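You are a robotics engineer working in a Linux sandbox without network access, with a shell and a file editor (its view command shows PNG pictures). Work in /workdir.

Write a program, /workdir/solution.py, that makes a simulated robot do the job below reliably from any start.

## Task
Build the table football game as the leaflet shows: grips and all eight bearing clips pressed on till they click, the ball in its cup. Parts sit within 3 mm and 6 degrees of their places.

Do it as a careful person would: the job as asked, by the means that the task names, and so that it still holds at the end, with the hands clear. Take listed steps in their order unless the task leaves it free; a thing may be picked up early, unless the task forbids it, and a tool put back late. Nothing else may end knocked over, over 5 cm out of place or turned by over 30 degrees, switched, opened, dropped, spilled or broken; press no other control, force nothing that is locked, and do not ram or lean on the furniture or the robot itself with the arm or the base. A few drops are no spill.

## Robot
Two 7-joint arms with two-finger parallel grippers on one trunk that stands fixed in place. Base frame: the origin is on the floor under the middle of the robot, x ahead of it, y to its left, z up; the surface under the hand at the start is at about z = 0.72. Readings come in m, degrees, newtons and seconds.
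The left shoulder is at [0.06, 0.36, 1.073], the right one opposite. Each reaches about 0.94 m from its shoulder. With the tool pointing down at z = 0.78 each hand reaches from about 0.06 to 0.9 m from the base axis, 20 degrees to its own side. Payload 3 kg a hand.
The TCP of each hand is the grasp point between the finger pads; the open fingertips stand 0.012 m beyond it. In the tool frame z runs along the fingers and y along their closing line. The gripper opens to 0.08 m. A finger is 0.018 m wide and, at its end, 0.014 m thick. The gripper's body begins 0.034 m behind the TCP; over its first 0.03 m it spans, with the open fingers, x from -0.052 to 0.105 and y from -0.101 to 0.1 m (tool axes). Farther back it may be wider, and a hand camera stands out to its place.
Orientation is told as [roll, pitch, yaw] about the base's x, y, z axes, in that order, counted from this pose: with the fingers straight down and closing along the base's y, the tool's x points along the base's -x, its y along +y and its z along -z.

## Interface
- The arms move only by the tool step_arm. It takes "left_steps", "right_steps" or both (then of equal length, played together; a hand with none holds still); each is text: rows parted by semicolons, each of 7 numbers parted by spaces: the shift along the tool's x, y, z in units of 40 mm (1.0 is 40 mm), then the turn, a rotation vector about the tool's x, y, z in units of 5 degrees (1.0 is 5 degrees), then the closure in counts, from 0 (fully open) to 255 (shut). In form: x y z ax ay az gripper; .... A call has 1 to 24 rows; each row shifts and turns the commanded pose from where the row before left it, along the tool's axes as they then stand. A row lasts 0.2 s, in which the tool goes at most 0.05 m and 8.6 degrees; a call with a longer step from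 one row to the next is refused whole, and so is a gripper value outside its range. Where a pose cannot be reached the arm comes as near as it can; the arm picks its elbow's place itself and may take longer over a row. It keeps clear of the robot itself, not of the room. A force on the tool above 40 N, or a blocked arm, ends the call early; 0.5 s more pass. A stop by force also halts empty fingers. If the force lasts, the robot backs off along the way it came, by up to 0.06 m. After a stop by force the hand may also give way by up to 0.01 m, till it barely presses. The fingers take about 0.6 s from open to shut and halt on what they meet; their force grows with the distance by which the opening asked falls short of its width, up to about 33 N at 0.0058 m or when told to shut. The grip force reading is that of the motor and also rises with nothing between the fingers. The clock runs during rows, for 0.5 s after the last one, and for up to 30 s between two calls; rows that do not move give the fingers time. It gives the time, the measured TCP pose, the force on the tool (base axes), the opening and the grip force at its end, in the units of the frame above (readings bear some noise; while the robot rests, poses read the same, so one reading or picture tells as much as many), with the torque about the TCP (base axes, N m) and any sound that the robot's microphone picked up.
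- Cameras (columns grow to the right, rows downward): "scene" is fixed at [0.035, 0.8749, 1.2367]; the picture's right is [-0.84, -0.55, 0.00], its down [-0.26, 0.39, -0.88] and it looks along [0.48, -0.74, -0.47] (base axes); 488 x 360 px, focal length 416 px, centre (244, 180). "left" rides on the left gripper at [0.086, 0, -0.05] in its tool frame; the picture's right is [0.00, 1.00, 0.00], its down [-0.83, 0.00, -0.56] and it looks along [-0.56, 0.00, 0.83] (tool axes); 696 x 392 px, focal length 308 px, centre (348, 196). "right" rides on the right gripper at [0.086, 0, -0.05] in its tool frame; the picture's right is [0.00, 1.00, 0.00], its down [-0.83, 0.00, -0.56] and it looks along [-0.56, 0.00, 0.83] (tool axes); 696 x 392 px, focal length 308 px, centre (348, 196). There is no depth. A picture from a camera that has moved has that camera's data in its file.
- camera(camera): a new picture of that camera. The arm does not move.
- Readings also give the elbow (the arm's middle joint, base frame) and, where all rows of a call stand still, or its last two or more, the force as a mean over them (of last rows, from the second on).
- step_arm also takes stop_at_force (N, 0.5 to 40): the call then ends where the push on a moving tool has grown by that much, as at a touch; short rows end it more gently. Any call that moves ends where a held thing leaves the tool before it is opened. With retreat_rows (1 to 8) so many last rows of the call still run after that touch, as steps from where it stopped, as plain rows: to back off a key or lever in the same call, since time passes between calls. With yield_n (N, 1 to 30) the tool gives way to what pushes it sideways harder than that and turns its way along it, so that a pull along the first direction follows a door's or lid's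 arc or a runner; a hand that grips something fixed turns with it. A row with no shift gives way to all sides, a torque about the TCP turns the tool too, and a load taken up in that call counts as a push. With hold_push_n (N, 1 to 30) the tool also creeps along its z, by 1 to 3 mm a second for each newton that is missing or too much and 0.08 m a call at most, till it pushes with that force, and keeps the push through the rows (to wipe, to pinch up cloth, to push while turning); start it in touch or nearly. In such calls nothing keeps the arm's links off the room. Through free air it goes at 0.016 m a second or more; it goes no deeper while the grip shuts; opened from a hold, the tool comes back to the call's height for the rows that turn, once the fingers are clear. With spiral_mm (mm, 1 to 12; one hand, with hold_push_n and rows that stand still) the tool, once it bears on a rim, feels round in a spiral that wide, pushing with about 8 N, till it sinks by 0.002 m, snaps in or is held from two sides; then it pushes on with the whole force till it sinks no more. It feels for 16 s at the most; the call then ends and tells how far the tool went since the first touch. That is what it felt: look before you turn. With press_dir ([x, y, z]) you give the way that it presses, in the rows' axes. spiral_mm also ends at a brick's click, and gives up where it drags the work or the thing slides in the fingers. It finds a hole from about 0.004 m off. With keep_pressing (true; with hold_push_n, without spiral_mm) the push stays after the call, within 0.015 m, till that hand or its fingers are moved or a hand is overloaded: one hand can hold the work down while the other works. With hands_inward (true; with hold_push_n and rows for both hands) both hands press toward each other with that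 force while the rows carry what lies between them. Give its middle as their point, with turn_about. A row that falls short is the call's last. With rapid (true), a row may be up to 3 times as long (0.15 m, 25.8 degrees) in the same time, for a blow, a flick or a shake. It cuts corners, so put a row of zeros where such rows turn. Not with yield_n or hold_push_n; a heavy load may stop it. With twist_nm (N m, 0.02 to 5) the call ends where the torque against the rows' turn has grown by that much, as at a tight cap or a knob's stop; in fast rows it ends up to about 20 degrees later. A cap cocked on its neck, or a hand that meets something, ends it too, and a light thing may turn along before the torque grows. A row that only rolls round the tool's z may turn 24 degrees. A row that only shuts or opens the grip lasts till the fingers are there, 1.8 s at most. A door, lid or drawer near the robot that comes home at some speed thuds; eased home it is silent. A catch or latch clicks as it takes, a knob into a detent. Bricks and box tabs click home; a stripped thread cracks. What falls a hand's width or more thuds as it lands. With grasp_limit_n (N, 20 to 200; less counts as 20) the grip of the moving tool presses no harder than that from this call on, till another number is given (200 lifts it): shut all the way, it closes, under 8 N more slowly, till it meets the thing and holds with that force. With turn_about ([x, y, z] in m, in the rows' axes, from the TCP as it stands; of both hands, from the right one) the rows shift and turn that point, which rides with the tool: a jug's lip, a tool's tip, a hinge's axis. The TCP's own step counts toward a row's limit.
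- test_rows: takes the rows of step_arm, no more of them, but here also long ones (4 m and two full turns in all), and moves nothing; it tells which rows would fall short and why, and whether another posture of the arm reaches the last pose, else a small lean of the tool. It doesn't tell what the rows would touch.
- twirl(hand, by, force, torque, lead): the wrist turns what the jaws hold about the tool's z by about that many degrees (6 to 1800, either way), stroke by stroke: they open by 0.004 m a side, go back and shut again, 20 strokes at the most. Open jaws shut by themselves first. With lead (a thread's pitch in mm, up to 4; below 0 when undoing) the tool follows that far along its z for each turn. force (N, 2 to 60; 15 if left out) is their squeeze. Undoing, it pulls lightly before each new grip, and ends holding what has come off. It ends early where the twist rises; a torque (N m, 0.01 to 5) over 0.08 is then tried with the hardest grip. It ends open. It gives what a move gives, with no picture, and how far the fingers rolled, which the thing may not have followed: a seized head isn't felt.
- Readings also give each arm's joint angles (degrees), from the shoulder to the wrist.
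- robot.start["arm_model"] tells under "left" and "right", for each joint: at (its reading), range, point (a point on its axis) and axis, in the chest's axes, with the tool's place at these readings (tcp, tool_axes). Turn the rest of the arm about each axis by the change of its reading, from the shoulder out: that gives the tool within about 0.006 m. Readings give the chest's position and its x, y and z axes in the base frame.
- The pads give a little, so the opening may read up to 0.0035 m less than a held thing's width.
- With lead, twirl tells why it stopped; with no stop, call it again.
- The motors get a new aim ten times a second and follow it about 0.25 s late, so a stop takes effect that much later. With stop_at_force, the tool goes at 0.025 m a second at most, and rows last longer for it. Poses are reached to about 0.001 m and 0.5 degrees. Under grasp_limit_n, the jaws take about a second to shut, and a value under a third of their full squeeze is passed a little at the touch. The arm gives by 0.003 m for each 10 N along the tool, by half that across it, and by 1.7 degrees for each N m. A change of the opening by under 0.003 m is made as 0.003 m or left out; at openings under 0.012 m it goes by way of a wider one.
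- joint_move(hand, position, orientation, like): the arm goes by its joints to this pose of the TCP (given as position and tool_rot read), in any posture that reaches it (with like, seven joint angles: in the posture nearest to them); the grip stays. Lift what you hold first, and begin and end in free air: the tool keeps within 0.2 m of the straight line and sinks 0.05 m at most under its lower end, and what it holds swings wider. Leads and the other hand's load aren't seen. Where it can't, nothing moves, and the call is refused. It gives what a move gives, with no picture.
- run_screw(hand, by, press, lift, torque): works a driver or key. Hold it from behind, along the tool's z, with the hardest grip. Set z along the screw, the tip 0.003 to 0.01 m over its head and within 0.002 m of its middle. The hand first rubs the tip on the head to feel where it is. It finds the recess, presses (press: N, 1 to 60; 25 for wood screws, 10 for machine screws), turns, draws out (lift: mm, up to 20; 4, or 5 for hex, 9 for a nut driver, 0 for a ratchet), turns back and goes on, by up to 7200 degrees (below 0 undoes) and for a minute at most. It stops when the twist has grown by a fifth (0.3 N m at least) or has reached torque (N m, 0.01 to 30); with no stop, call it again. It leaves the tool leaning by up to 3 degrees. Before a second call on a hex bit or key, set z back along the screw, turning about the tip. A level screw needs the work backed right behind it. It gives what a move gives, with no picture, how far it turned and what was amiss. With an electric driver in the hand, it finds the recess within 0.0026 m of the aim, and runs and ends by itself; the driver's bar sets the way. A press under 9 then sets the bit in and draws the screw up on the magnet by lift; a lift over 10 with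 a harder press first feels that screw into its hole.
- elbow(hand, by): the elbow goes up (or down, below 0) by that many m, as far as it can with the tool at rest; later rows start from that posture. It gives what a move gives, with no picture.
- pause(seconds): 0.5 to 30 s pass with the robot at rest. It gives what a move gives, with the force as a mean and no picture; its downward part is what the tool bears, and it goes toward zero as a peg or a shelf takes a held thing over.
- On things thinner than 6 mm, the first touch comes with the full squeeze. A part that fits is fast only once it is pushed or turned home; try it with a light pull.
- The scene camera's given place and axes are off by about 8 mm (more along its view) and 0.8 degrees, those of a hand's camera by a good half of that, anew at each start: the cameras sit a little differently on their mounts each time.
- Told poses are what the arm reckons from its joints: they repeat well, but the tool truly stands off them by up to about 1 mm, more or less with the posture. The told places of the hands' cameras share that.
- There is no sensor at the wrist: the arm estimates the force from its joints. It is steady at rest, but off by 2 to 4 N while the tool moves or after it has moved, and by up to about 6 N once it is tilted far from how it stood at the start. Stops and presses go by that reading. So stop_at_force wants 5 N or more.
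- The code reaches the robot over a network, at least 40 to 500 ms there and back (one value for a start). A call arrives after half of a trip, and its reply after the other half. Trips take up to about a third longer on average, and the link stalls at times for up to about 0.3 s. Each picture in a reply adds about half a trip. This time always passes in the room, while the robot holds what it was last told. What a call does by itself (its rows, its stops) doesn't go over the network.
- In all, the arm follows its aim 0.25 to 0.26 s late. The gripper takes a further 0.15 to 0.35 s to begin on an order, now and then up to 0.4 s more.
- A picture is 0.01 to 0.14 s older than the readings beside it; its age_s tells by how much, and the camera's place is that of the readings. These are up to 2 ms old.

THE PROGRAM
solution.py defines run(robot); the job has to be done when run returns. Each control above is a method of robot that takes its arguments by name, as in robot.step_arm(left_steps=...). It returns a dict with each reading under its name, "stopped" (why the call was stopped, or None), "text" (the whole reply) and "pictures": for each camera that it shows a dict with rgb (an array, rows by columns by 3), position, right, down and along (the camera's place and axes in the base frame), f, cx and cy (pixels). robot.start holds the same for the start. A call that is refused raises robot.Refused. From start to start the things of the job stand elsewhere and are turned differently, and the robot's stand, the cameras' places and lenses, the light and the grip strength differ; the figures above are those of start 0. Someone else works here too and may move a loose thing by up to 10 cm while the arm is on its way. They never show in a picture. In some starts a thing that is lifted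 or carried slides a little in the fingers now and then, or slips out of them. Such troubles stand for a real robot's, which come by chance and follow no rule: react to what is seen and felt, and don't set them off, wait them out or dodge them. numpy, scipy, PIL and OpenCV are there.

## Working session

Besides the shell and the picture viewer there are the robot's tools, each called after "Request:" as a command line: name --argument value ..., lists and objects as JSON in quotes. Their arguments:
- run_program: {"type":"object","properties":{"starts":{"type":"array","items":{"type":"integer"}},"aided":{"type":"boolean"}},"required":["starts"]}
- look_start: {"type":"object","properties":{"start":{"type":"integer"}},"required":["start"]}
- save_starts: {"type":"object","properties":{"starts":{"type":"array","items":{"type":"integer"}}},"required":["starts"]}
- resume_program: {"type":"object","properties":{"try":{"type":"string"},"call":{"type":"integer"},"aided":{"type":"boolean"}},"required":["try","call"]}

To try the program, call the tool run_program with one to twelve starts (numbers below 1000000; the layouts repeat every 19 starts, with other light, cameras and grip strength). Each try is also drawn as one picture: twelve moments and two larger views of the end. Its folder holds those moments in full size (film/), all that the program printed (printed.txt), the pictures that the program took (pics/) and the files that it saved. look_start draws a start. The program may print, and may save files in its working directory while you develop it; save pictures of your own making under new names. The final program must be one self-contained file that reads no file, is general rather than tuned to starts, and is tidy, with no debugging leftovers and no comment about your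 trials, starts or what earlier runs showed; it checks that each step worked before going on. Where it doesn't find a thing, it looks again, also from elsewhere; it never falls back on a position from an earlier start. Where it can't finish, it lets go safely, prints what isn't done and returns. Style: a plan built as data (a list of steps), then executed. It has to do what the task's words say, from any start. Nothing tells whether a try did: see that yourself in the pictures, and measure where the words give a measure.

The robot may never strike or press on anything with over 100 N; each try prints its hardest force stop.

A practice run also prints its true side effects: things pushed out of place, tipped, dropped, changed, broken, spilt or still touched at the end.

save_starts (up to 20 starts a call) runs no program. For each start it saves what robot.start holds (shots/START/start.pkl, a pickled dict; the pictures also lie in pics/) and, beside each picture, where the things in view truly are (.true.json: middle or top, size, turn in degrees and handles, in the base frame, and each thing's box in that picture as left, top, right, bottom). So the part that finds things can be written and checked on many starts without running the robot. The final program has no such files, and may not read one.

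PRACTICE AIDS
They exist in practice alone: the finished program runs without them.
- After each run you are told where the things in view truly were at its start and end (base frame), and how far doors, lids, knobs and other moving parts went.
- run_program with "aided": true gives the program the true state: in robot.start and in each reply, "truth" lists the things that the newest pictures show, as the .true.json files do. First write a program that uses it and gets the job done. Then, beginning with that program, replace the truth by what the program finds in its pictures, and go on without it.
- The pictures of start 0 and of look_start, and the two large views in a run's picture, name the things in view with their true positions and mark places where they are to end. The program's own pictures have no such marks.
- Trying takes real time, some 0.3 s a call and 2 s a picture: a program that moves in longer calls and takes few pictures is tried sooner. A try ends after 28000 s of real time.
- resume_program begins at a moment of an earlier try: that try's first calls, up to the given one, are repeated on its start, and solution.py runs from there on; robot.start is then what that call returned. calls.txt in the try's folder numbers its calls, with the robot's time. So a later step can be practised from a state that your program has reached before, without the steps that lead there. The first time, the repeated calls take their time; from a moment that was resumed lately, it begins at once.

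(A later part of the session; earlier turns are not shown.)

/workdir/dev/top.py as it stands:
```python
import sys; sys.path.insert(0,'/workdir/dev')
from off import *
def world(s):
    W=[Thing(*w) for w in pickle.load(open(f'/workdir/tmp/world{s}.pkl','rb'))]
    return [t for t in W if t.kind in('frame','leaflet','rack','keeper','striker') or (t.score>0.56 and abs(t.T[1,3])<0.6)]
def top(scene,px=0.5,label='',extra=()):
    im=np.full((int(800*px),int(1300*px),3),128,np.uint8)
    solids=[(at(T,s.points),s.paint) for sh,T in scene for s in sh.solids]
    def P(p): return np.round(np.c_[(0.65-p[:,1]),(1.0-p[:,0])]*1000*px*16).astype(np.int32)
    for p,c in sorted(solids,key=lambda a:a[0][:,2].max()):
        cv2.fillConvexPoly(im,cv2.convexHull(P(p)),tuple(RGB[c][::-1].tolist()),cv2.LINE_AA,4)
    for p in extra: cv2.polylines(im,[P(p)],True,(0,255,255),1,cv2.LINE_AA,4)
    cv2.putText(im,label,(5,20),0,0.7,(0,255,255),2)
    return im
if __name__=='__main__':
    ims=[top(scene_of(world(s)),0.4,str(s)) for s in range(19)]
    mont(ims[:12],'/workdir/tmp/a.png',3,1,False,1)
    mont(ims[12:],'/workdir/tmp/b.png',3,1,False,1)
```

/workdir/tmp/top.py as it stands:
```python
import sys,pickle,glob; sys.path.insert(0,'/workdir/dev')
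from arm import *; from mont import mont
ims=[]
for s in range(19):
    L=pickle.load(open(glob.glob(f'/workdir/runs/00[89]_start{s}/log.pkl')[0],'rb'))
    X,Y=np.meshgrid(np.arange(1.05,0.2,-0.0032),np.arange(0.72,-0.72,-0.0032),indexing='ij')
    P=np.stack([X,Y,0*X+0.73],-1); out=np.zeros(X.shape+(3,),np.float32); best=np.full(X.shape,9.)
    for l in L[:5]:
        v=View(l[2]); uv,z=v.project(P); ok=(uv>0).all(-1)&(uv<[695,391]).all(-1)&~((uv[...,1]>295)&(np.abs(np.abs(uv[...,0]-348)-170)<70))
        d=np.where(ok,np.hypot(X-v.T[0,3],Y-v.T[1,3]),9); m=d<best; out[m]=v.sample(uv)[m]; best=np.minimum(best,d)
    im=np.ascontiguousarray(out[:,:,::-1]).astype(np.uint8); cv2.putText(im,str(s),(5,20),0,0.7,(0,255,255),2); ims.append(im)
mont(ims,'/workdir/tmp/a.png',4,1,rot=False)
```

```bash
cd /workdir; ls dev dev/parts; wc -l dev/parts/*; cat dev/parts/h_handling*
```

```text
dev:
__pycache__
arm.py
base.py
base2.py
bias.py
build.sh
ctx.sh
drive.py
ed.py
endcheck.py
enters.py
exams.py
final.sh
fitdims.py
fitframe.py
fitrod.py
harness.py
loads.py
mk_goalset.py
mont.py
off.py
parts
parts_v021
parts_v023
parts_v025
parts_v027
parts_v028
parts_v031
sol.py
solution_023.py
solution_029.py
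solution_031.py
t_alike.py
t_cal.py
t_cmd.py
t_exam.py
t_find.py
t_goal.py
t_inhand.py
t_land.py
t_leaf.py
t_mc.py
t_moved.py
t_plan.py
t_plan0.py
t_slide.py
t_slips.py
t_stuck.py
t_zone.py
top.py
tr.sh
v029.py
vis.py
wrap.sh
x_drag.py

dev/parts:
a_geometry.py
b_models.py
c_vision.py
d_find.py
e_arm.py
f_grasps.py
g_shop.py
h_handling.py
i_builder.py
j_plan.py
z_debug.py
    98 dev/parts/a_geometry.py
   209 dev/parts/b_models.py
   279 dev/parts/c_vision.py
   273 dev/parts/d_find.py
   244 dev/parts/e_arm.py
   166 dev/parts/f_grasps.py
   306 dev/parts/g_shop.py
   310 dev/parts/h_handling.py
   275 dev/parts/i_builder.py
    46 dev/parts/j_plan.py
    14 dev/parts/z_debug.py
  2220 total
# ---------------------------------------------------------------- taking and setting down

# The slide (mm) in the fingers that the camera tells for certain.
NOTICEABLE = {"grip": 0.7, "goal": 1.2}
# Told to shut by this much more than a part allows, the fingers hold with their full force.
SQUEEZE = 8 * MM
# How far the frame or a rack may be drawn from its place.
ASIDE = 42 * MM


@dataclass
class Way:
    """How a part gets into its seat."""
    cost: float
    hand: Hand
    grasp: Grasp
    seat: np.ndarray = None


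@dataclass(eq=False)
class Load(Thing):
    """A held part; T is in the tool's axes, seen is T as the camera had it, home is where it was taken."""
    grasp: Grasp = None
    seen: np.ndarray = None
    home: np.ndarray = None


class Handler(Workshop):
    """Chooses grasps, takes parts and puts them elsewhere."""

    def to_come(self):
        """The goals, rods and grips as they will stand in the frame."""
        steps = [step for rod in SLOTS for step in (Step("", *rod), Step("", "grip", rod[1], rod), Step("", "goal", rod[1]))]
        return [(model(step.kind, step.team), self.frame.T @ seats(step)[0]) for step in steps]

    def laid_rod(self, step):
        return self.built[Step("lay_rod", *step.rod)]

    def ways_in(self, step):
        """For each hand and grasp with which it can be done, the best way to seat a step's part."""
        hands, places, ways = self.hands, seats(step), {}
        if step.kind == "grip":
            places = [self.laid_rod(step).T @ GRIP_ON_ROD]
            hands = [self.hand_for((self.frame.T @ places[0] - self.frame.T)[:3, 3])]
        others = scene_of(thing for thing in self.things if thing.name != (step.kind, step.team))
        relief = Relief(others + self.game(), self.ground)
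        pairs = list(product(building_grasps(step.kind), places))
        ends, starts = (np.array([self.frame.T @ seat @ lead @ grasp.T for grasp, seat in pairs]) for lead in (np.eye(4), lead_in(step.kind)))
        openings = [grasp.opening for grasp, _ in pairs]
        room = np.maximum(relief.crowding(ends, openings), relief.crowding(starts, openings))
        for hand in hands:
            for (grasp, seat), cost in zip(pairs, self.effort(hand, starts, room)):
                if cost < ways.get((hand, grasp), Way(np.inf, hand, grasp)).cost:
                    ways[hand, grasp] = Way(cost, hand, grasp, seat)
        if not ways:
            raise Trouble(f"no hand can reach the place of the {step.kind}")
        return list(ways.values())

    def pick_costs(self, places, ways, relief):
        """The cost of each way (columns) for a part at each of the places (rows)."""
        costs = np.zeros((len(places), len(ways)))
        for hand in self.hands:
            own = [k for k, way in enumerate(ways) if way.hand is hand]
            if own:
                poses = np.array([T @ ways[k].grasp.T for T in places for k in own])
                room = relief.crowding(poses, [ways[k].grasp.opening for k in own] * len(places))
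                costs[:, own] = self.effort(hand, poses, room).reshape(len(places), -1)
        return costs + [way.cost + way.grasp.cost for way in ways]

    def best_way(self, thing, ways, relief):
        costs = self.pick_costs([thing.T], ways, relief)[0]
        return ways[costs.argmin()] if thing.upright and np.isfinite(costs.min()) else None

    def any_ways(self, grasps):
        return [Way(0, hand, grasp) for hand, grasp in product(self.hands, grasps)]

    def fetch(self, step):
        """Takes a part for a step, after standing it up or moving it to a better spot if need be; gives its way in."""
        name = step.kind, step.team
        for _ in range(10):
            self.search(lambda: self.stock(name))
            if not self.stock(name):
                self.fallen.add(name)
                self.search(lambda: self.stock(name), turn_by=60)
            seat, ways = (self.frame.T @ seats(step)[0])[:3, 3], self.ways_in(step)
            stock = sorted(self.stock(name), key=lambda thing: np.linalg.norm(thing.middle - seat) + 3 * max(0, 0.75 - thing.score))
            if not stock:
                raise Trouble(f"no {step.kind} is to be seen")
            for thing in stock:
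                way = self.best_way(thing, ways, self.relief(thing))
                if way and self.take(way.hand, thing, way.grasp):
                    return way
                if way:
                    break
            else:
                if not any(self.relay(thing, ways) for thing in stock) and (step.kind in MEN or not self.make_way(stock[0])):
                    raise Trouble(f"there is no room to take the {step.kind}")
        raise Trouble(f"the {step.kind} could not be taken")

    def take(self, hand, thing, grasp):
        """Takes a thing; gives False, with the list of things put right, if it does not lie as expected."""
        kind, expected, middle = thing.kind, thing.T, thing.middle
        log('take', hand.side, thing.team, thing.kind, thing.T[:3, 3], 'grasp', grasp.T[:3, 3] * 1000, grasp.cost, gap(grasp.T, grasp.shut)[1])  # DBG
        hover, view = self.hover(hand, thing.T @ grasp.T), None
        if self.hidden(thing, hover) > 0.35:
            view = self.look_at(hand, middle, (0.17, 0.22), heading(hover @ DOWN) + np.array([0, 45, -45, 90, -90, 180]), (25, 10), thing)
        if not view:
            hand.set_opening(0.08, now=False)
            self.travel(hand, hover)
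        view = view or hand.view()
        if self.frame_has_moved(view):
            self.find_frame_again(hand)
            return False
        if not self.inspect(thing, view):
            self.things.remove(thing)
            self.disproved.append(middle)
            self.look_again(middle)
            return False
        if kind == "ball":
            thing.T = pose(thing.middle, expected[:3, :3])
        if np.linalg.norm(thing.middle - middle) > 0.008 or gap(expected, thing.T)[1] > 12 or thing.kind != kind:
            return False
        goal = thing.T @ grasp.T
        hand.set_opening(grasp.opening, now=False)
        self.travel(hand, self.hover(hand, goal), settle=False)
        hand.approach(goal)
        hand.set_opening(grasp.width - SQUEEZE)
        if not grasp.least < hand.opening < max(grasp.width + 0.002, grasp.opening - 0.009):
            raise Trouble(f"the fingers did not shut on the {kind} as they should")
        T = inv(grasp.shut)
        T[:3, 3] += (at(inv(hand.T), thing.middle) - at(T, thing.shape.middle)) * [1, 0, 1]
        self.things.remove(thing)
        hand.held, hand.clicked = Load(kind, thing.team, T, thing.score, thing.lead, grasp, T, thing.T), False
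        view = hand.view()
        hand.held.seen = self.fit_load(hand, view)
        if kind == "grip" and thing.upright:
            hand.held.lead += 2 * bore_evidence(view, hand.T @ hand.held.seen, [])
            log('bore', thing.lead, hand.held.lead)  # DBG
            if hand.held.lead < 0:
                self.things.append(self.let_go(hand))
                confirm(self.things[-1], [], [])
                return False
        hand.move(self.hover(hand, goal))
        return True

    def fit_load(self, hand, view):
        """The held part's pose in the tool's axes; between the pads it can only slide down and tip."""
        load = hand.held
        pivot = pose(at(hand.T, (0, 0, PAD))) @ turn("z", heading(hand.T @ DOWN))
        freedom = np.array([0.1 * MM, 0.5 * MM, 2 * MM, 1e-6, (2 if load.kind in ("grip", *MEN) else 0.01) * DEG, 1e-6])
        results = [fit([view], load.shape, raised(hand.T @ load.seen, -slide * MM), freedom, (6, 4, 3, 2), self.scene(), pivot)
                   for slide in (0, -2, 2, 4.5, 7)]
        result = max(results, key=lambda result: result.score)
        log('load', load.kind, [round(float(r.score), 2) for r in results], result.count, f'w{hand.opening * 1000:.1f}', twist(inv(pivot) @ result.T @ inv(hand.T @ load.seen) @ pivot)[[1, 2, 4]] * [1000, 1000, 57.3], truth(hand, hand.T @ load.T))  # DBG
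        show(view, [(load.shape, result.T)], 'load')  # DBG
        return inv(hand.T) @ result.T if result.score > 0.3 else load.seen

    def check_load(self, hand, view):
        """Makes sure that the part is still held, and follows it if it has slid in the fingers."""
        load = hand.held
        if hand.slipped:
            raise Trouble(f"the {load.kind} has slipped out")
        seen = self.fit_load(hand, view)
        sunk = (at(hand.T @ load.seen, load.shape.middle) - at(hand.T @ seen, load.shape.middle))[2]
        if sunk > NOTICEABLE.get(load.kind, 2.5) * MM or gap(load.seen, seen)[1] > 4:
            load.T, load.seen = seen @ inv(load.seen) @ load.T, seen

    def let_go(self, hand):
        """Opens the fingers and lifts the hand clear; gives the part where it was left."""
        load, T = hand.held, hand.T @ hand.held.T
        hand.set_opening(load.grasp.opening)
        hand.held, hand.clicked = None, False
        hand.move(self.hover(hand, hand.aim), settle=True)
        return Thing(load.kind, load.team, T, load.score, load.lead)

    def relay_options(self, thing, ways):
        """Lists of grasps, the handiest first, each with the ways of which one has to be open after it."""
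        if thing.kind in MEN:
            yield rod_grasps(thing), []
            return
        if thing.rest:
            turning = turning_grasps(*thing.name, thing.rest)
            yield turning, []
            ways = self.any_ways(turning)
        moving = moving_grasps(*thing.name, thing.rest)
        yield moving, ways
        yield off_line(moving, 16 * MM) + off_line(moving, -16 * MM), ways

    def relay(self, thing, ways):
        """Sets about turning a part toward upright, or moving it to a spot from which one of the ways is open.

        Gives False if there is no room for that.
        """
        for grasps, next_ways in self.relay_options(thing, ways):
            picks = self.open_ways(thing, grasps)
            for hand in sorted(self.hands, key=lambda hand: hand is not self.hand_for(thing.middle)):
                for grasp in [pick.grasp for pick in picks if pick.hand is hand][:2]:
                    place = self.choose_spot(hand, thing, grasp, next_ways)
                    if place is not None:
                        if self.take(hand, thing, grasp):
                            self.set_down(hand, place)
                        return True
        return False

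    def open_ways(self, thing, grasps):
        """The ways, best first, in which a thing can be taken by one of many grasps."""
        relief, ways = self.relief(thing), []
        room = relief.crowding(thing.T @ np.reshape([grasp.T for grasp in grasps], (-1, 4, 4)), [grasp.opening for grasp in grasps])
        free = [grasps[k] for k in np.argsort(room + [grasp.cost for grasp in grasps]) if np.isfinite(room[k])]
        while free and not ways:
            picks, free = self.any_ways(free[:100]), free[100:]
            costs = self.pick_costs([thing.T], picks, relief)[0]
            ways = [picks[k] for k in costs.argsort() if np.isfinite(costs[k])]
        return ways

    def make_way(self, thing):
        """Draws the frame or an empty rack a little aside, so that the fingers get at a part; False if that would not help."""
        grasps, options = moving_grasps(*thing.name, thing.rest), []
        if self.open_ways(thing, grasps):
            return False
        racks = [rack for rack in self.stock(("rack", ""))
                 if not any(rod.kind in MEN and gap(rod.T, rack.T)[0] < 0.1 for rod in self.things)]
        for fixture in [fixture for fixture in (self.frame, *racks) if np.linalg.norm(fixture.middle - thing.middle) < 0.3]:
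            start, own = fixture.T, self.game()[1:] if fixture is self.frame else []
            points = np.vstack([at(start, filled(fixture.shape.solids[:1], 0.008))] + [at(T, shape.points) for shape, T in own])
            around = Relief(scene_of(self.things) if fixture is self.frame else self.scene(fixture), self.ground)
            holds = self.any_ways(wall_grasps(fixture.kind))
            costs = self.pick_costs([start], holds, self.relief())[0]
            for x, y in np.subtract(ring(ASIDE, 8), self.drawn.get(fixture, 0)):
                course = np.array([shift(x / 2, y / 2), shift(x, y)])
                on_table = x > -MM or points[:, 0].min() + x > self.edge + 0.01
                if on_table and around.clearance(course, points, 5).min() > -2 * MM:
                    fixture.T = course[-1] @ start
                    totals = costs + self.pick_costs([fixture.T], holds, self.relief())[0]
                    if np.isfinite(totals.min()):
                        options.append((len(self.open_ways(thing, grasps)), fixture, holds[totals.argmin()], course[-1]))
                    fixture.T = start
        gain, *best = max(options, key=lambda option: option[0], default=(0,))
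        log('make way', thing.name, thing.middle, [(o[0], o[1].kind) for o in options])  # DBG
        if gain:
            self.draw_aside(*best)
        return bool(gain)

    def draw_aside(self, fixture, way, move):
        hand, grasp = way.hand, way.grasp

        def measured():
            return self.measure_frame(hand, hand.view()) is not None if fixture is self.frame else self.inspect(fixture, hand.view())

        hand.set_opening(0.08, now=False)
        self.travel(hand, raised(fixture.T @ grasp.T, 0.11))
        if not measured():
            raise Trouble(f"the {fixture.kind} is not where it was")
        hold = fixture.T @ grasp.T
        hand.set_opening(grasp.opening, now=False)
        self.travel(hand, self.hover(hand, hold))
        hand.approach(hold)
        hand.set_opening(grasp.width - SQUEEZE)
        hand.move(raised(hold, MM))
        hand.feel(raised(move @ hold, MM), 0.002, 12)
        hand.set_opening(grasp.opening)
        moved = (hand.T - hold)[:2, 3]
        self.drawn[fixture], fixture.T = self.drawn.get(fixture, 0) + moved, shift(*moved) @ fixture.T
        hand.move(raised(hand.aim, 0.11), settle=True)
        log('drawn', fixture.kind, (hand.T - hold)[:2, 3] * 1000)  # DBG
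        measured()

    def choose_spot(self, hand, thing, grasp, ways):
        """The best free place for a part that is held by a grasp, rather on this side of the frame and away from the edge, or None.

        A rod's place is in a rack.
        """
        relief = Relief(self.scene(thing) + self.to_come(), self.ground)
        here = hand.T[:3, 3] if thing is hand.held else thing.middle
        if thing.kind in MEN:
            slots = [slot for rack in self.stock(("rack", "")) for slot in rack.T @ RACK_SLOTS
                     if not any(rod.kind in MEN and rod is not thing and gap(slot, rod.T)[0] < 0.03 for rod in self.things)]
            places = [slot @ turn("z", yaw) @ grasp.leave for slot in slots for yaw in (0, 180)]
        else:
            spots = relief.free_spots(self.ground, here)
            places = [thing.shape.resting(turn("z", yaw) @ grasp.leave, spot) for spot in spots for yaw in range(0, 360, 45)]
        places = np.reshape(places, (-1, 4, 4))
        puts = places @ grasp.shut
        across = at(inv(self.frame.T), places[:, :3, 3])[:, 1] * at(inv(self.frame.T), here)[1] < 0
        brink = np.maximum(0, self.edge + 0.12 - places[:, 0, 3])
        costs = self.effort(hand, puts, relief.crowding(puts, grasp.opening) + 3 * across + 20 * brink + 0.01 * np.arange(len(places)))
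        open_places = [k for k in costs.argsort() if np.isfinite(costs[k])]
        ways = sorted(ways, key=lambda way: way.cost + way.grasp.cost)[:6]
        for first in range(0, len(open_places), 24):
            some = open_places[first:first + 24]
            totals = costs[some] + (self.pick_costs(places[some], ways, relief).min(1) if ways else 0)
            if np.isfinite(totals.min()):
                return places[some[totals.argmin()]]
        return None

    def set_down(self, hand, place):
        goal = place @ inv(hand.held.T)
        log('set down', hand.held.kind, place[:3, 3], heading(place))  # DBG
        self.travel(hand, self.hover(hand, goal))
        hand.approach(raised(goal, 0.012))
        hand.feel(raised(goal, -0.003), 0.003)
        if hand.slipped:
            raise Trouble(f"the {hand.held.kind} has slipped out")
        thing = self.let_go(hand)
        thing.T = place
        if thing.name in self.fallen or thing.kind in MEN:
            self.examine(thing)
        else:
            self.things.append(thing)
            self.inspect(thing, hand.view())
```

```bash
cd /workdir; cat dev/parts/f_grasps*; cat dev/parts/j_plan*
```

```text
# ---------------------------------------------------------------- grasps and seats

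PITCHES = (0, 12, 24, 35, -10, -20)
BORE = 26
GRIP_ON_ROD = shift(y=(BARE_END + 28 - BORE) * MM)


@dataclass(frozen=True)
class Step:
    """action names a method of the Builder; rod is a key of SLOTS; wall is +1 for the wall with the cup."""
    action: str
    kind: str = ""
    team: str = ""
    rod: tuple = ()
    wall: int = 0

    def __str__(self):
        place = f" on the {self.rod[1]} {self.rod[0]} rod" if self.rod else ""
        place += {0: "", 1: " at the cup's wall", -1: " at the wall without the cup"}[self.wall]
        words = (self.action.split("_")[0], self.team, self.kind) if self.kind else self.action.split("_")
        return " ".join(filter(None, words)) + place


@dataclass(eq=False)
class Grasp:
    """The tool's pose in the part's axes before (T) and after the fingers shut, which may turn the part.

    leave is how the part is turned, but for its heading, when it is set down again.
    """
    T: np.ndarray
    shut: np.ndarray
    leave: np.ndarray
    width: float
    opening: float
    cost: float

    @property
    def least(self):
        """The opening under which the fingers cannot be holding the part."""
        return max(self.width - 0.004, self.width / 2)


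def grasp_at(point, yaw, pitch, width, play=12, roll=0, skew=0, cost=0.0, axes=np.eye(4), tip=0):
    """The pads' middle lies at a point (mm) of some axes of the part, whose z is up.

    A pitch above 0 raises the camera. The hand tips by tip degrees before it sets the part down.
    """
    T = tool(np.multiply(point, MM), yaw + skew, pitch) @ turn("x", roll) @ shift(z=-PAD)
    leave = turn("zyz", -yaw, tip, yaw) @ pose(rotation=axes[:3, :3].T)
    return Grasp(axes @ T, axes @ turn("z", -skew) @ T, leave, width * MM, min(80, width + play) * MM,
                 cost + (abs(pitch) + abs(roll) + abs(skew)) / 25)


def pad_reach(pitch):
    """How far (mm) the pads' lowest corner lies under their middle."""
    return 9 * (np.cos(pitch * DEG) + abs(np.sin(pitch * DEG)))


@cache
def building_grasps(kind):
    """The grasps with which a part can be built in."""
    ways = list(product((0, 180), PITCHES))
    if kind == "goal":
        return [grasp_at((x, 0, z), yaw, pitch, 57.6, cost=cost) for yaw, pitch in ways
                for x, z, cost in ((-8.5, 39, 0), (-11, 39, 0.3), (-8.5, 44, 1), (-11, 44, 1.3), (-9.5, 47.5, 2))]
    if kind == "clip":
        return [grasp_at((0, 0, pad_reach(pitch) + 4), yaw, pitch, 18.8) for yaw, pitch in ways]
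    if kind == "grip":
        return [grasp_at((0, 2, pad_reach(pitch) - 6.5), yaw + 90, pitch, 20) for yaw, pitch in ways]
    if kind == "ball":
        return [grasp_at((0, 0, pad_reach(pitch) - 3), yaw, pitch, 20, 14)
                for yaw, pitch in product(range(0, 360, 30), (0, 20))]
    return [grasp_at((0, 22 if kind == "keeper" else 9, 2), yaw, 0, 6, 16, roll)
            for yaw, roll in product((90, -90), (0, 12, -12, 24, -24))]


def open_on_top(kind, rest):
    return kind == "goal" and rest in (4, 5)


def sides(kind, team, rest):
    """For each way round that a resting part can be pinched: the hand's yaw, level axes in the part's middle,
    and the part's length, width and height (mm) as that hand has them."""
    shape = model(kind, team)
    for yaw in range(0, 360, 180 if open_on_top(kind, rest) else 90):
        yield yaw, pose(shape.middle) @ inv(RESTS[rest]), *np.ptp(at(turn("z", -yaw) @ RESTS[rest], shape.points), axis=0) / MM


@cache
def moving_grasps(kind, team, rest):
    """Grasps from all round, also askew, off the middle, shallow or by one wall, which serve to put a part elsewhere."""
    grasps, off_middle = [], (0, 3, -3) if kind == "ball" else (0, 6, -6, 11, -11)
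    for (yaw, axes, length, width, height), skew, pitch, aside, up in product(
            sides(kind, team, rest), (0, 11, -11, 22, -22, 33, -33, 45), (0, 10, 20, 30, 42, 50, -7, -15), off_middle, (0, 5)):
        play = width * (np.cos(skew * DEG) - 1) + length * abs(np.sin(skew * DEG)) + 10
        point = at(turn("z", yaw + skew), (aside, 0, max(pad_reach(pitch) + 3.5, height - 7.5) + up - height / 2))
        cost = 0.5 * (width > length) + (abs(aside) + up) / 8
        grasps.append(grasp_at(point, yaw, pitch, width, play, skew=skew, cost=cost, axes=axes))
    if open_on_top(kind, rest):
        _, axes, length, width, height = next(sides(kind, team, rest))
        walls = ((0, width / 2 - 1.5, 0), (0, 1.5 - width / 2, 0), (1.5 - length / 2, 0, 90))
        grasps += [grasp_at((x, y, height / 2 - depth), yaw + flip, pitch, 3.5, 14, cost=2.5 - depth / 8, axes=axes)
                   for (x, y, yaw), flip, pitch, depth in product(walls, (0, 180), (0, 15, -15), (8, 2))]
    return grasps


def off_line(grasps, by):
    """The grasps with the hand shifted along its closing line and opened wider; one finger then slides the part to the other."""
    return [replace(grasp, T=grasp.T @ shift(y=by), opening=grasp.opening + 2 * abs(by))
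            for grasp in grasps if grasp.opening + 2 * abs(by) <= 0.08 and grasp.width > 0.01]


@cache
def turning_grasps(kind, team, rest):
    """Slanting grasps at a toppled part's top edge. Slanted the other way, they set it on a side that is nearer upright."""
    grasps, shape, bare_table = [], model(kind, team), Relief([])
    slants = [pair[::way] for pair in ((52, -36), (47, -31), (47, -26), (41, -33)) for way in (1, -1)]
    for (yaw, axes, length, width, height), (pick, put) in product(sides(kind, team, rest), slants):
        inset = 8 if kind == "goal" else 3
        point = at(turn("z", yaw), (np.sign(pick) * (length / 2 - inset), 0, height / 2 - inset))
        grasp = grasp_at(point, yaw, pick, width, cost=(put < pick) * -0.5 + (90 - abs(put - pick)) / 10, axes=axes, tip=put - pick)
        ends = np.array([shape.resting(R, (0.5, 0)) for R in (RESTS[rest], grasp.leave)])
        nearer = kind == "grip" or ends[1, 2, 2] > ends[0, 2, 2] + 0.5
        if nearer and np.isfinite(bare_table.crowding(ends @ grasp.T, grasp.opening)).all():
            grasps.append(grasp)
    return grasps


def wall_grasps(kind):
    """Grasps by which the frame or a rack can be drawn over the table."""
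    if kind == "rack":
        return [grasp_at((0, y * 88.2, 51), yaw, 0, 9.6, 16) for y, yaw in product((-1, 1), (0, 180))]
    return [grasp_at((x, y * WALL, 70), yaw, 0, 12, 16, cost=abs(x) / 100)
            for (x, y), yaw in product(((0, -1), *product((-67, 67), (-1, 1))), (0, 180))]


def rod_grasps(rod):
    """From above, whichever way the men point. They swing down once the rod hangs in a rack."""
    axes = turn("y", np.arctan2(rod.T[2, 0], rod.T[2, 2]) / DEG)
    return [grasp_at((0, y, 4.5), yaw, 0, 6, play, roll, cost=abs(y) / 50, axes=axes)
            for y, yaw, play, roll in product((0, 20, -20, 42, -42, 76, -76, 100, -100), (90, -90), (16, 9), (0, 10, -10))
            if all(abs(y - man) > 19 for man in MEN[rod.kind])]


def rod_seat(kind, team):
    return shift(SLOTS[kind, team] * MM, 0, ROD_LEVEL * MM) @ turn("z", 0 if team == "blue" else 180)


def seats(step):
    """The poses, in the frame's axes, in any of which a step's part may end."""
    if step.kind == "goal":
        return [turn("z", 0 if step.team == "red" else 180) @ shift(-152.5 * MM, 0, 12.7 * MM)]
    if step.kind == "clip":
        return [shift(SLOTS[step.rod] * MM, step.wall * WALL * MM, 66.6 * MM) @ turn("z", yaw) for yaw in (0, 180)]
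    if step.kind == "grip":
        return [rod_seat(*step.rod) @ GRIP_ON_ROD]
    if step.kind == "ball":
        return [shift(0, WALL * MM, 91 * MM) @ turn("z", yaw) for yaw in range(0, 360, 45)]
    return [rod_seat(step.kind, step.team)]


def lead_in(kind):
    """Where a part begins its way in, from its seat."""
    return shift(y=(BORE + 6) * MM) if kind == "grip" else np.eye(4)


# ---------------------------------------------------------------- the plan

RODS = sorted(SLOTS, key=lambda rod: rod[1] != "red")
PLAN = [
    Step("look_round"),
    Step("make_room"),
    *(Step("lower_goal", "goal", team) for team in ("red", "blue")),
    Step("make_room"),
    *(Step("lay_rod", *rod) for rod in RODS),
    *(Step("press_clip", "clip", rod=rod, wall=wall) for wall in (1, -1) for rod in SLOTS),
    *(Step("press_grip", "grip", rod[1], rod) for rod in RODS),
    Step("straighten_rods"),
    Step("place_ball", "ball"),
    Step("straighten_rods"),
    Step("clear_hands"),
]
OPTIONAL = {"make_room", "straighten_rods"}
TRIES = 6


def carry_out(builder, step):
    """Tries a step till it has worked; tells whether it has."""
    builder.bad_trips.clear()
    for _ in range(TRIES):
        try:
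            if builder.upset and builder.ground is not None:
                builder.recover()
            builder.upset = False
            if step not in builder.built:
                getattr(builder, step.action)(step)
            return True
        except (Trouble, ValueError, cv2.error) as trouble:  # the latter two: a picture that makes no sense
            if not isinstance(trouble, Trouble): print(__import__('traceback').format_exc()[-900:])  # DBG
            builder.upset = True
            print(f"{step}: {trouble}")
            log('TROUBLE', step, trouble)  # DBG
    return False


def run(robot):
    builder, undone = Builder(robot), []
    for step in PLAN:
        stuck = any(earlier.action not in OPTIONAL for earlier in undone)
        if (stuck and step.action != "clear_hands") or not carry_out(builder, step):
            undone.append(step)
    print("Not done: " + "; ".join(map(str, undone)) if undone else "The game is built.")
```

```bash
cd /workdir; cat dev/parts/i_builder*; cat dev/t_plan.py dev/t_mc.py
```

```text
# ---------------------------------------------------------------- building

CLICK_LIMIT = 35

# Offsets (mm) from a seat, across the way in, that are tried in turn.
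OFFSETS = {"goal": [(1.3, 0), (1.3, 1), (1.3, -1), (2.6, 0), (2.6, 1.8), (2.6, -1.8), (4, 0)],
           "rod": [(x, 0) for x in (0, 0.7, -0.7, 1.4, -1.4, 2.2, -2.2)],
           "clip": sorted(product((0, 1.5, -1.5, 2.9, -2.9), (0, 0.9, -0.9, 1.8, -1.8)),
                          key=lambda offset: np.hypot(offset[0], 1.5 * offset[1]))[:21],
           "grip": [(0, 0), *ring(1.1, 6), *ring(2.1, 10)]}


class Socket:
    """A seat as the holding hand sees it. Its z points back along the way in; lengths are in mm."""

    def __init__(self, hand, seat):
        self.hand, self.seat = hand, seat
        self.axes = turn("x", -90) if hand.held.kind == "grip" else np.eye(4)
        self.inward = -(seat @ self.axes)[:3, 2]

    def tool(self, x, y, height):
        return self.seat @ shift(*at(self.axes, np.multiply((x, y, height), MM))) @ inv(self.hand.held.T)

    @property
    def height(self):
        return (self.tool(0, 0, 0)[:3, 3] - self.hand.T[:3, 3]) @ self.inward / MM

    def enter(self, offsets, start, end, enough, after_miss=lambda: None):
        """Feels its way in from start toward end till the part is lower than enough; gives the offset that did it."""
        hand = self.hand
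        for offset in offsets:
            hand.feel(self.tool(*offset, start))
            hand.feel(self.tool(*offset, end), 0.002)
            if hand.slipped:
                raise Trouble(f"the {hand.held.kind} has slipped out")
            log('enter', offset, f'h{self.height:.1f}', (inv(self.seat @ self.axes) @ hand.T @ hand.held.T)[:2, 3] * 1000)  # DBG
            if self.height < enough:
                return offset
            start = min(start, self.height + 8)
            hand.move(self.tool(*offset, start))
            after_miss()
        raise Trouble(f"the {hand.held.kind} does not go in")


class Builder(Handler):
    """The steps of the plan. Each one checks its result and raises Trouble if it is wanting."""

    def look_round(self, step):
        self.survey()

    def make_room(self, step=None):
        """Stands up the small parts that have toppled, and moves those that would be hard to get at once goals and rods are in."""
        settled = set()
        for _ in range(40):
            thing = next((thing for thing in self.things if thing.kind in ("clip", "grip", "ball")
                          and thing.score > 0.55 and thing not in settled), None)
            if not thing:
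                return
            ways = self.any_ways(building_grasps(thing.kind))
            fixed = [other for other in self.things if other.kind in ("rack", "leaflet", "ring")]
            relief = Relief(scene_of(fixed) + self.game() + self.to_come(), np.vstack([self.ground, thing.middle]))
            if self.best_way(thing, ways, relief) or not self.relay(thing, ways):
                settled.add(thing)

    def bring(self, step):
        """Fetches a step's part and holds it over its seat, measured afresh."""
        way = self.fetch(step)
        hand, T = way.hand, self.frame.T
        for _ in range(4):
            goal = self.hover(hand, T @ way.seat @ lead_in(step.kind) @ inv(hand.held.T))
            self.travel(hand, goal)
            view = hand.view()
            self.check_load(hand, view)
            before, T = self.frame.T, self.measure_frame(hand, view)
            if T is None:
                T = self.frame.T
            elif gap(before, T)[0] < 0.004:
                if gap(hand.aim, goal)[0] > 0.001:
                    self.travel(hand, goal)
                    self.check_load(hand, hand.view())
                return hand, Socket(hand, T @ way.seat)
        raise Trouble("the frame could not be measured")

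    def record(self, step):
        self.built[step] = Thing(step.kind, step.team, seats(step)[0])

    def finish(self, step, hand, seat):
        """Lets go of a part and makes sure that it sits."""
        thing = self.let_go(hand)
        view = hand.view()
        if thing.kind in MEN:
            result = self.fit_rod(thing.shape, seat, view, sag=3)
        else:
            result = fit([view], thing.shape, seat, spread(1.5, 0.5, 0.5, 1.5), (6, 4, 3, 2), self.scene(), creases=thing.kind == "goal")
        log('seated', thing.kind, f'{result.score:.2f}', result.count, twist(inv(seat) @ result.T) * 1000)  # DBG
        show(view, [(thing.shape, result.T)], 'seated')  # DBG
        if result.score < (0.35 if thing.kind == "goal" else 0.55) or result.T[2, 3] > seat[2, 3] + 0.004:
            self.fallen.add(thing.name)
            raise Trouble(f"the {thing.kind} is not seen in its seat")
        self.record(step)

    def lower_goal(self, step):
        """Comes down clear of the pocket's rim, then moves back against it, off the pitch's edge."""
        hand, socket = self.bring(step)
        _, aside = socket.enter(OFFSETS["goal"], 57, -2.5, 6.5)
        edge = socket.height
        if edge > 1.2:
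            hand.move(socket.tool(1.3, aside, edge + 1.5))
            socket.enter([(x, aside) for x in (-0.4, -1.2, -2.2, -3.4)], edge + 1.5, edge - 7, max(1.2, edge - 1.8))
        self.finish(step, hand, socket.seat)

    def lay_rod(self, step):
        hand, socket = self.bring(step)
        socket.enter(OFFSETS["rod"], 25, -4, 3.5)
        self.finish(step, hand, socket.seat)

    def press_on(self, step, hand, inward):
        """Pushes harder and harder, giving way to the sides, till it clicks or the force is at its limit."""
        rest, start = hand.force, hand.T
        while not hand.clicked and gap(start, hand.T)[0] < 0.022:
            force = hand.force - rest
            push = -force @ inward
            if push > CLICK_LIMIT or hand.play([pose(inward * 1.5 * MM + (force + push * inward) * 0.06 * MM) @ hand.aim])["stopped"]:
                break
        log('pressed', hand.clicked, f'{-(hand.force - rest) @ inward:.0f}N', f'{gap(start, hand.T)[0] * 1000:.1f}mm')  # DBG
        hand.play([hand.T] * 2)
        if hand.clicked:
            self.record(step)

    def press_clip(self, step):
        hand, socket = self.bring(step)
        socket.enter(OFFSETS["clip"], 17, -2, 8.3)
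        self.press_on(step, hand, socket.inward)
        if not hand.clicked:
            raise Trouble("the clip did not click")
        self.let_go(hand)

    def setback(self, step):
        """How far a rod has to be slid toward its cap for its grip to have room before the tip."""
        around = Relief(scene_of(thing for thing in self.things if thing.kind not in LOOSE))
        for distance in (0, 0.008, 0.016):
            start = self.frame.T @ seats(step)[0] @ lead_in("grip") @ shift(y=-distance)
            if around.clearance(start[None], model("grip", step.team).points, 4)[0] > 0:
                break
        return distance

    def press_grip(self, step):
        """The other hand's shut fingers stand behind the rod's cap and take the push."""
        self.set_rod(step, -self.setback(step), 3 * MM, 90 * DEG)
        hand, socket = self.bring(step)
        brace = self.other(hand)
        behind = [socket.seat @ inv(GRIP_ON_ROD) @ tool((0, (CAP_END - 9) * MM, PAD), yaw) for yaw in (90, -90)]
        stand = behind[self.effort(brace, np.array(behind), np.array([0, 0.5])).argmin()]
        clear = pose(socket.inward * 0.007) @ stand

        def take_stand():
            brace.aim = brace.T
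            brace.approach(stand)

        brace.set_opening(0, now=False)
        self.travel(brace, self.hover(brace, clear), alone=False)
        brace.approach(clear)
        take_stand()
        hand.approach(socket.tool(0, 0, BORE + 6))
        socket.enter(OFFSETS["grip"], BORE + 6, -6, 12, take_stand)
        self.press_on(step, hand, socket.inward)
        hand.move(socket.tool(0, 0, 0), settle=True)
        brace.aim = brace.T
        brace.move(clear, self.hover(brace, clear))
        if not hand.clicked:
            hand.feel(socket.tool(0, 0, BORE + 30), force=12)
            raise Trouble("the grip did not click")
        self.laid_rod(step).T = rod_seat(*step.rod)
        home = self.frame.T @ self.built[step].T
        hand.feel(socket.tool(0, 0, (socket.seat - home)[:3, 3] @ socket.inward / MM))
        self.let_go(hand)

    def fit_rod(self, shape, seat, view, sag=0.3):
        """A rod in its bearings, where it may have slid and rolled, and may lie higher by sag (mm)."""
        others = [item for item in self.scene() if item[0] is not shape]
        freedom = np.array([0.5 * MM, 6 * MM, sag * MM, sag * MM / 0.09, 8 * DEG, 1e-6])
        starts = [seat @ shift(y=y * MM) @ turn("y", lean) for y, lean in product((0, -9, 9, -18, 18), (0, -15, 15, -42, 42))]
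        return max((fit([view], shape, T, freedom, (10, 6, 4, 2), others, T) for T in starts), key=lambda result: result.score)

    def set_rod(self, step, wanted, play, most_lean, side=1):
        """Slides a rod till it is within play of the wanted shift from its middle, and its men lean no more than they may.

        Pinching a man stands him upright; the rod is then left leaning on its slot's side, so that it keeps so.
        Tells whether the rod had to be touched.
        """
        grasps = [grasp_at((0, y, 4), yaw, 0, 10.8, 22, roll=0) for y, yaw in product(MEN[step.rod[0]], (90, -90))]
        rod, seat = self.laid_rod(step), rod_seat(*step.rod)
        relief = Relief([item for item in self.scene() if item[0] is not rod.shape], self.ground)
        ways = self.any_ways(grasps)
        way = ways[self.pick_costs([self.frame.T @ rod.T], ways, relief).argmin()]
        hand, touched = way.hand, False
        for aside in np.multiply(side, (1, -1, 1.6, -1.6, 2.2, -2.2, 0)):
            hand.set_opening(0.08, now=False)
            self.travel(hand, raised(self.frame.T @ rod.T @ way.grasp.T, 0.1))
            view = hand.view()
            T = self.measure_frame(hand, view)
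            if T is None:
                continue
            result = self.fit_rod(rod.shape, T @ seat, view)
            _, slide, _, _, lean, _ = twist(inv(T @ seat) @ result.T)
            log('rod', f'{result.score:.2f}', result.count, f'{slide * 1000:.1f}mm {lean / DEG:.1f}deg', 'next', aside)  # DBG
            show(view, [(rod.shape, result.T)], 'rod')  # DBG
            if result.score < 0.45:
                raise Trouble("the rod is not seen in its bearings")
            rod.T = seat @ shift(y=slide)
            if abs(slide - wanted) < play and abs(lean) < most_lean:
                return touched
            start, end, touched = T @ rod.T, T @ seat @ shift(y=wanted), True
            hand.set_opening(way.grasp.opening, now=False)
            hand.move(self.hover(hand, start @ way.grasp.T))
            hand.approach(start @ way.grasp.T)
            hand.set_opening(0)
            hand.feel(end @ way.grasp.T, 0.003, 10)
            hand.move(end @ shift(aside * MM) @ turn("y", 1.5 * np.sign(aside)) @ way.grasp.T, settle=True)
            hand.set_opening(way.grasp.opening)
            hand.move(self.hover(hand, hand.aim))
        raise Trouble("the rod does not stay as it is set")

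    def straighten_rods(self, step):
        """Goes round the rods till all four in a row are found straight, since handling one may tip a keeper over."""
        straight = 0
        for side, rod in product((1, -1) * 3, sorted(SLOTS, reverse=True)):
            straight = 1 if self.set_rod(replace(step, rod=rod), 0, 1.3 * MM, 4.5 * DEG, side) else straight + 1
            if straight == len(SLOTS):
                return
        raise Trouble("the men do not stay upright")

    def place_ball(self, step):
        hand, socket = self.bring(step)
        socket.enter([(0, 0)], 10, -4, 6)
        self.finish(step, hand, socket.seat)

    def clear_hands(self, step):
        for hand in self.hands:
            if not hand.parked:
                self.park(hand)

    def free_hands(self):
        """Lifts both hands clear and sets down what they hold."""
        for hand in self.hands:
            if hand.held and hand.clicked:
                self.let_go(hand)
            if hand.held:
                self.fallen.add(hand.held.name)
            if hand.slipped:
                hand.held = None
            if not hand.held and not hand.parked:
                hand.set_opening(min(0.08, hand.opening + 0.008))
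            if at(hand.aim, self.bulk(hand))[:, 2].min() < SAFE_LEVEL:
                hand.feel(self.hover(hand, hand.aim), force=15)
        for hand in self.hands:
            load = hand.held
            if load:
                place = self.choose_spot(hand, load, load.grasp, [])
                self.set_down(hand, load.home if place is None else place)

    def recover(self):
        """After a trouble: frees the hands, looks at the place again and picks up what has fallen."""
        hand = self.last_trip[0]
        where, dropped = hand.T[:3, 3], hand.slipped and hand.held
        if not dropped:
            self.bad_trips.append(self.last_trip)
        self.free_hands()
        self.look_again(where)
        if dropped:
            self.search(lambda: self.missing(dropped.name, 0.5) <= 0, where)
        if self.fallen:
            self.make_room()


"""offline: plans every step on the detected worlds"""
import sys; sys.path.insert(0,'/workdir/dev')
from top import *
from multiprocessing import Pool
cv2.setNumThreads(1)
class R:
    Refused=Exception
    def __init__(s,n): s.start=pickle.load(open(f'/workdir/shots/{n}/start.pkl','rb'))
class Dry(Builder):
    out=''
    def search(s,*a,**k): pass
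    def take(s,hand,thing,grasp):
        s.cost=s.pick_costs([thing.T],[Way(0,hand,grasp)],s.relief(thing))[0,0]
        s.things.remove(thing); hand.held=Load(thing.kind,thing.team,inv(grasp.shut),thing.score,0,grasp); return True
    def set_down(s,hand,place):
        l=hand.held; hand.held=None; s.things.append(Thing(l.kind,l.team,place,l.score)); s.out+=f' <{l.kind[:2]}{s.cost:.1f}>'
def plan(W,n=0):
    shop=Dry(R(n)); shop.frame=W[0]; shop.things=[t for t in W[1:] if t.kind not in LOOSE]; shop.edge=0.25; shop.note([t for t in W[1:] if t.kind in LOOSE]); t0=time.time()
    for step in PLAN:
        try:
            if step.action=='make_room': shop.make_room(step)
            if not step.kind: continue
            way=shop.fetch(step); way.hand.held=None; shop.built[step]=Thing(step.kind,step.team,seats(step)[0])
            if shop.cost>2.2 or way.cost>2.2: shop.out+=f' {step.kind[:2]}{shop.cost:.1f}/{way.cost:.1f}'
        except Trouble as e: shop.out+=f' [{e}]'
    return f'{time.time()-t0:.0f}s'+shop.out
def one(n): return f'{n}: '+plan(world(n),n)
if __name__=='__main__':
    with Pool(2) as p:
        for l in p.imap(one,[int(a) for a in sys.argv[1:]] or range(19)): print(l,flush=True)
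"""offline: plans on surveyed worlds with perturbed estimates; arg: seeds [move]"""
import sys; sys.path.insert(0,'/workdir/dev')
from t_plan import *
import copy,re
def surveyed(n):
    for f in sorted(glob.glob('/workdir/runs/02[0-9]_*/trace.txt'))[::-1]:
        d=f.split('/')[-2]
        if int(d.split('start')[1])%19==n and states(d):
            st=pickle.load(open(f'/workdir/runs/{d}/state_{states(d)[0]}.pkl','rb'))
            if st['extra']==1: return st
class MC(Dry):
    def draw_aside(s,f,w,m): s.out+=f' DRAG {f.kind} {m[:2,3]}'; f.T=m@f.T; s.drawn[f]=s.drawn.get(f,0)+m[:2,3]
    def examine(s,t): pass
def one(a):
    n,seed,move=a; st=surveyed(n); rng=np.random.default_rng(seed*100+n)
    class R: start=dict(st['readings']); Refused=Exception
    shop=MC(R); shop.__dict__.update(st['shop']); shop.edge=getattr(shop,'edge',0) or .25
    shop.things=[t for t in shop.things if t.kind=='leaflet' or (t.score>.6 and not(t.kind=='rack' and t.T[0,3]<.42))]
    for t in [shop.frame]+shop.things:
        s,a={'leaflet':(.007,1),'frame':(.0005,.2),'rack':(.001,.3),'keeper':(.001,.3),'striker':(.001,.3)}.get(t.kind,(.001,2))
        t.T=shift(*rng.normal(0,s,2))@about(t.middle,turn('z',rng.normal(0,a)))@t.T
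    if move:
        for t in rng.choice([t for t in shop.things if t.kind in('clip','grip','goal','ball')],2,replace=False):
            rel=Relief(shop.scene(t))
            for _ in range(50):
                T=shift(*ring(rng.uniform(.03,.1),36)[rng.integers(36)])@about(t.middle,turn('z',rng.uniform(-30,30)))@t.T
                if rel.clearance(T[None],t.shape.points,20)[0]>-.001 and shop.edge+.03<T[0,3]<.86: t.T=T; break
    for step in PLAN:
        try:
            if step.action=='make_room': shop.make_room(step)
            if not step.kind: continue
            way=shop.fetch(step); way.hand.held=None; shop.built[step]=Thing(step.kind,step.team,seats(step)[0])
        except Trouble as e: shop.out+=f' [{e}: {[np.round(t.middle[:2],2).tolist() for t in shop.stock((step.kind,step.team))]}]'
    return n,seed,shop.out
if __name__=='__main__':
    move=len(sys.argv)>2; moves=[]
    with Pool(2) as p:
        for n,seed,out in p.imap(one,[(n,s,move) for n in range(19) for s in range(int(sys.argv[1]))]):
            moves.append(out.count('<'))
            if '[' in out or 'DRAG' in out: print(n,seed,out,flush=True)
    print(len(moves),'plans, relays',np.mean(moves))
```

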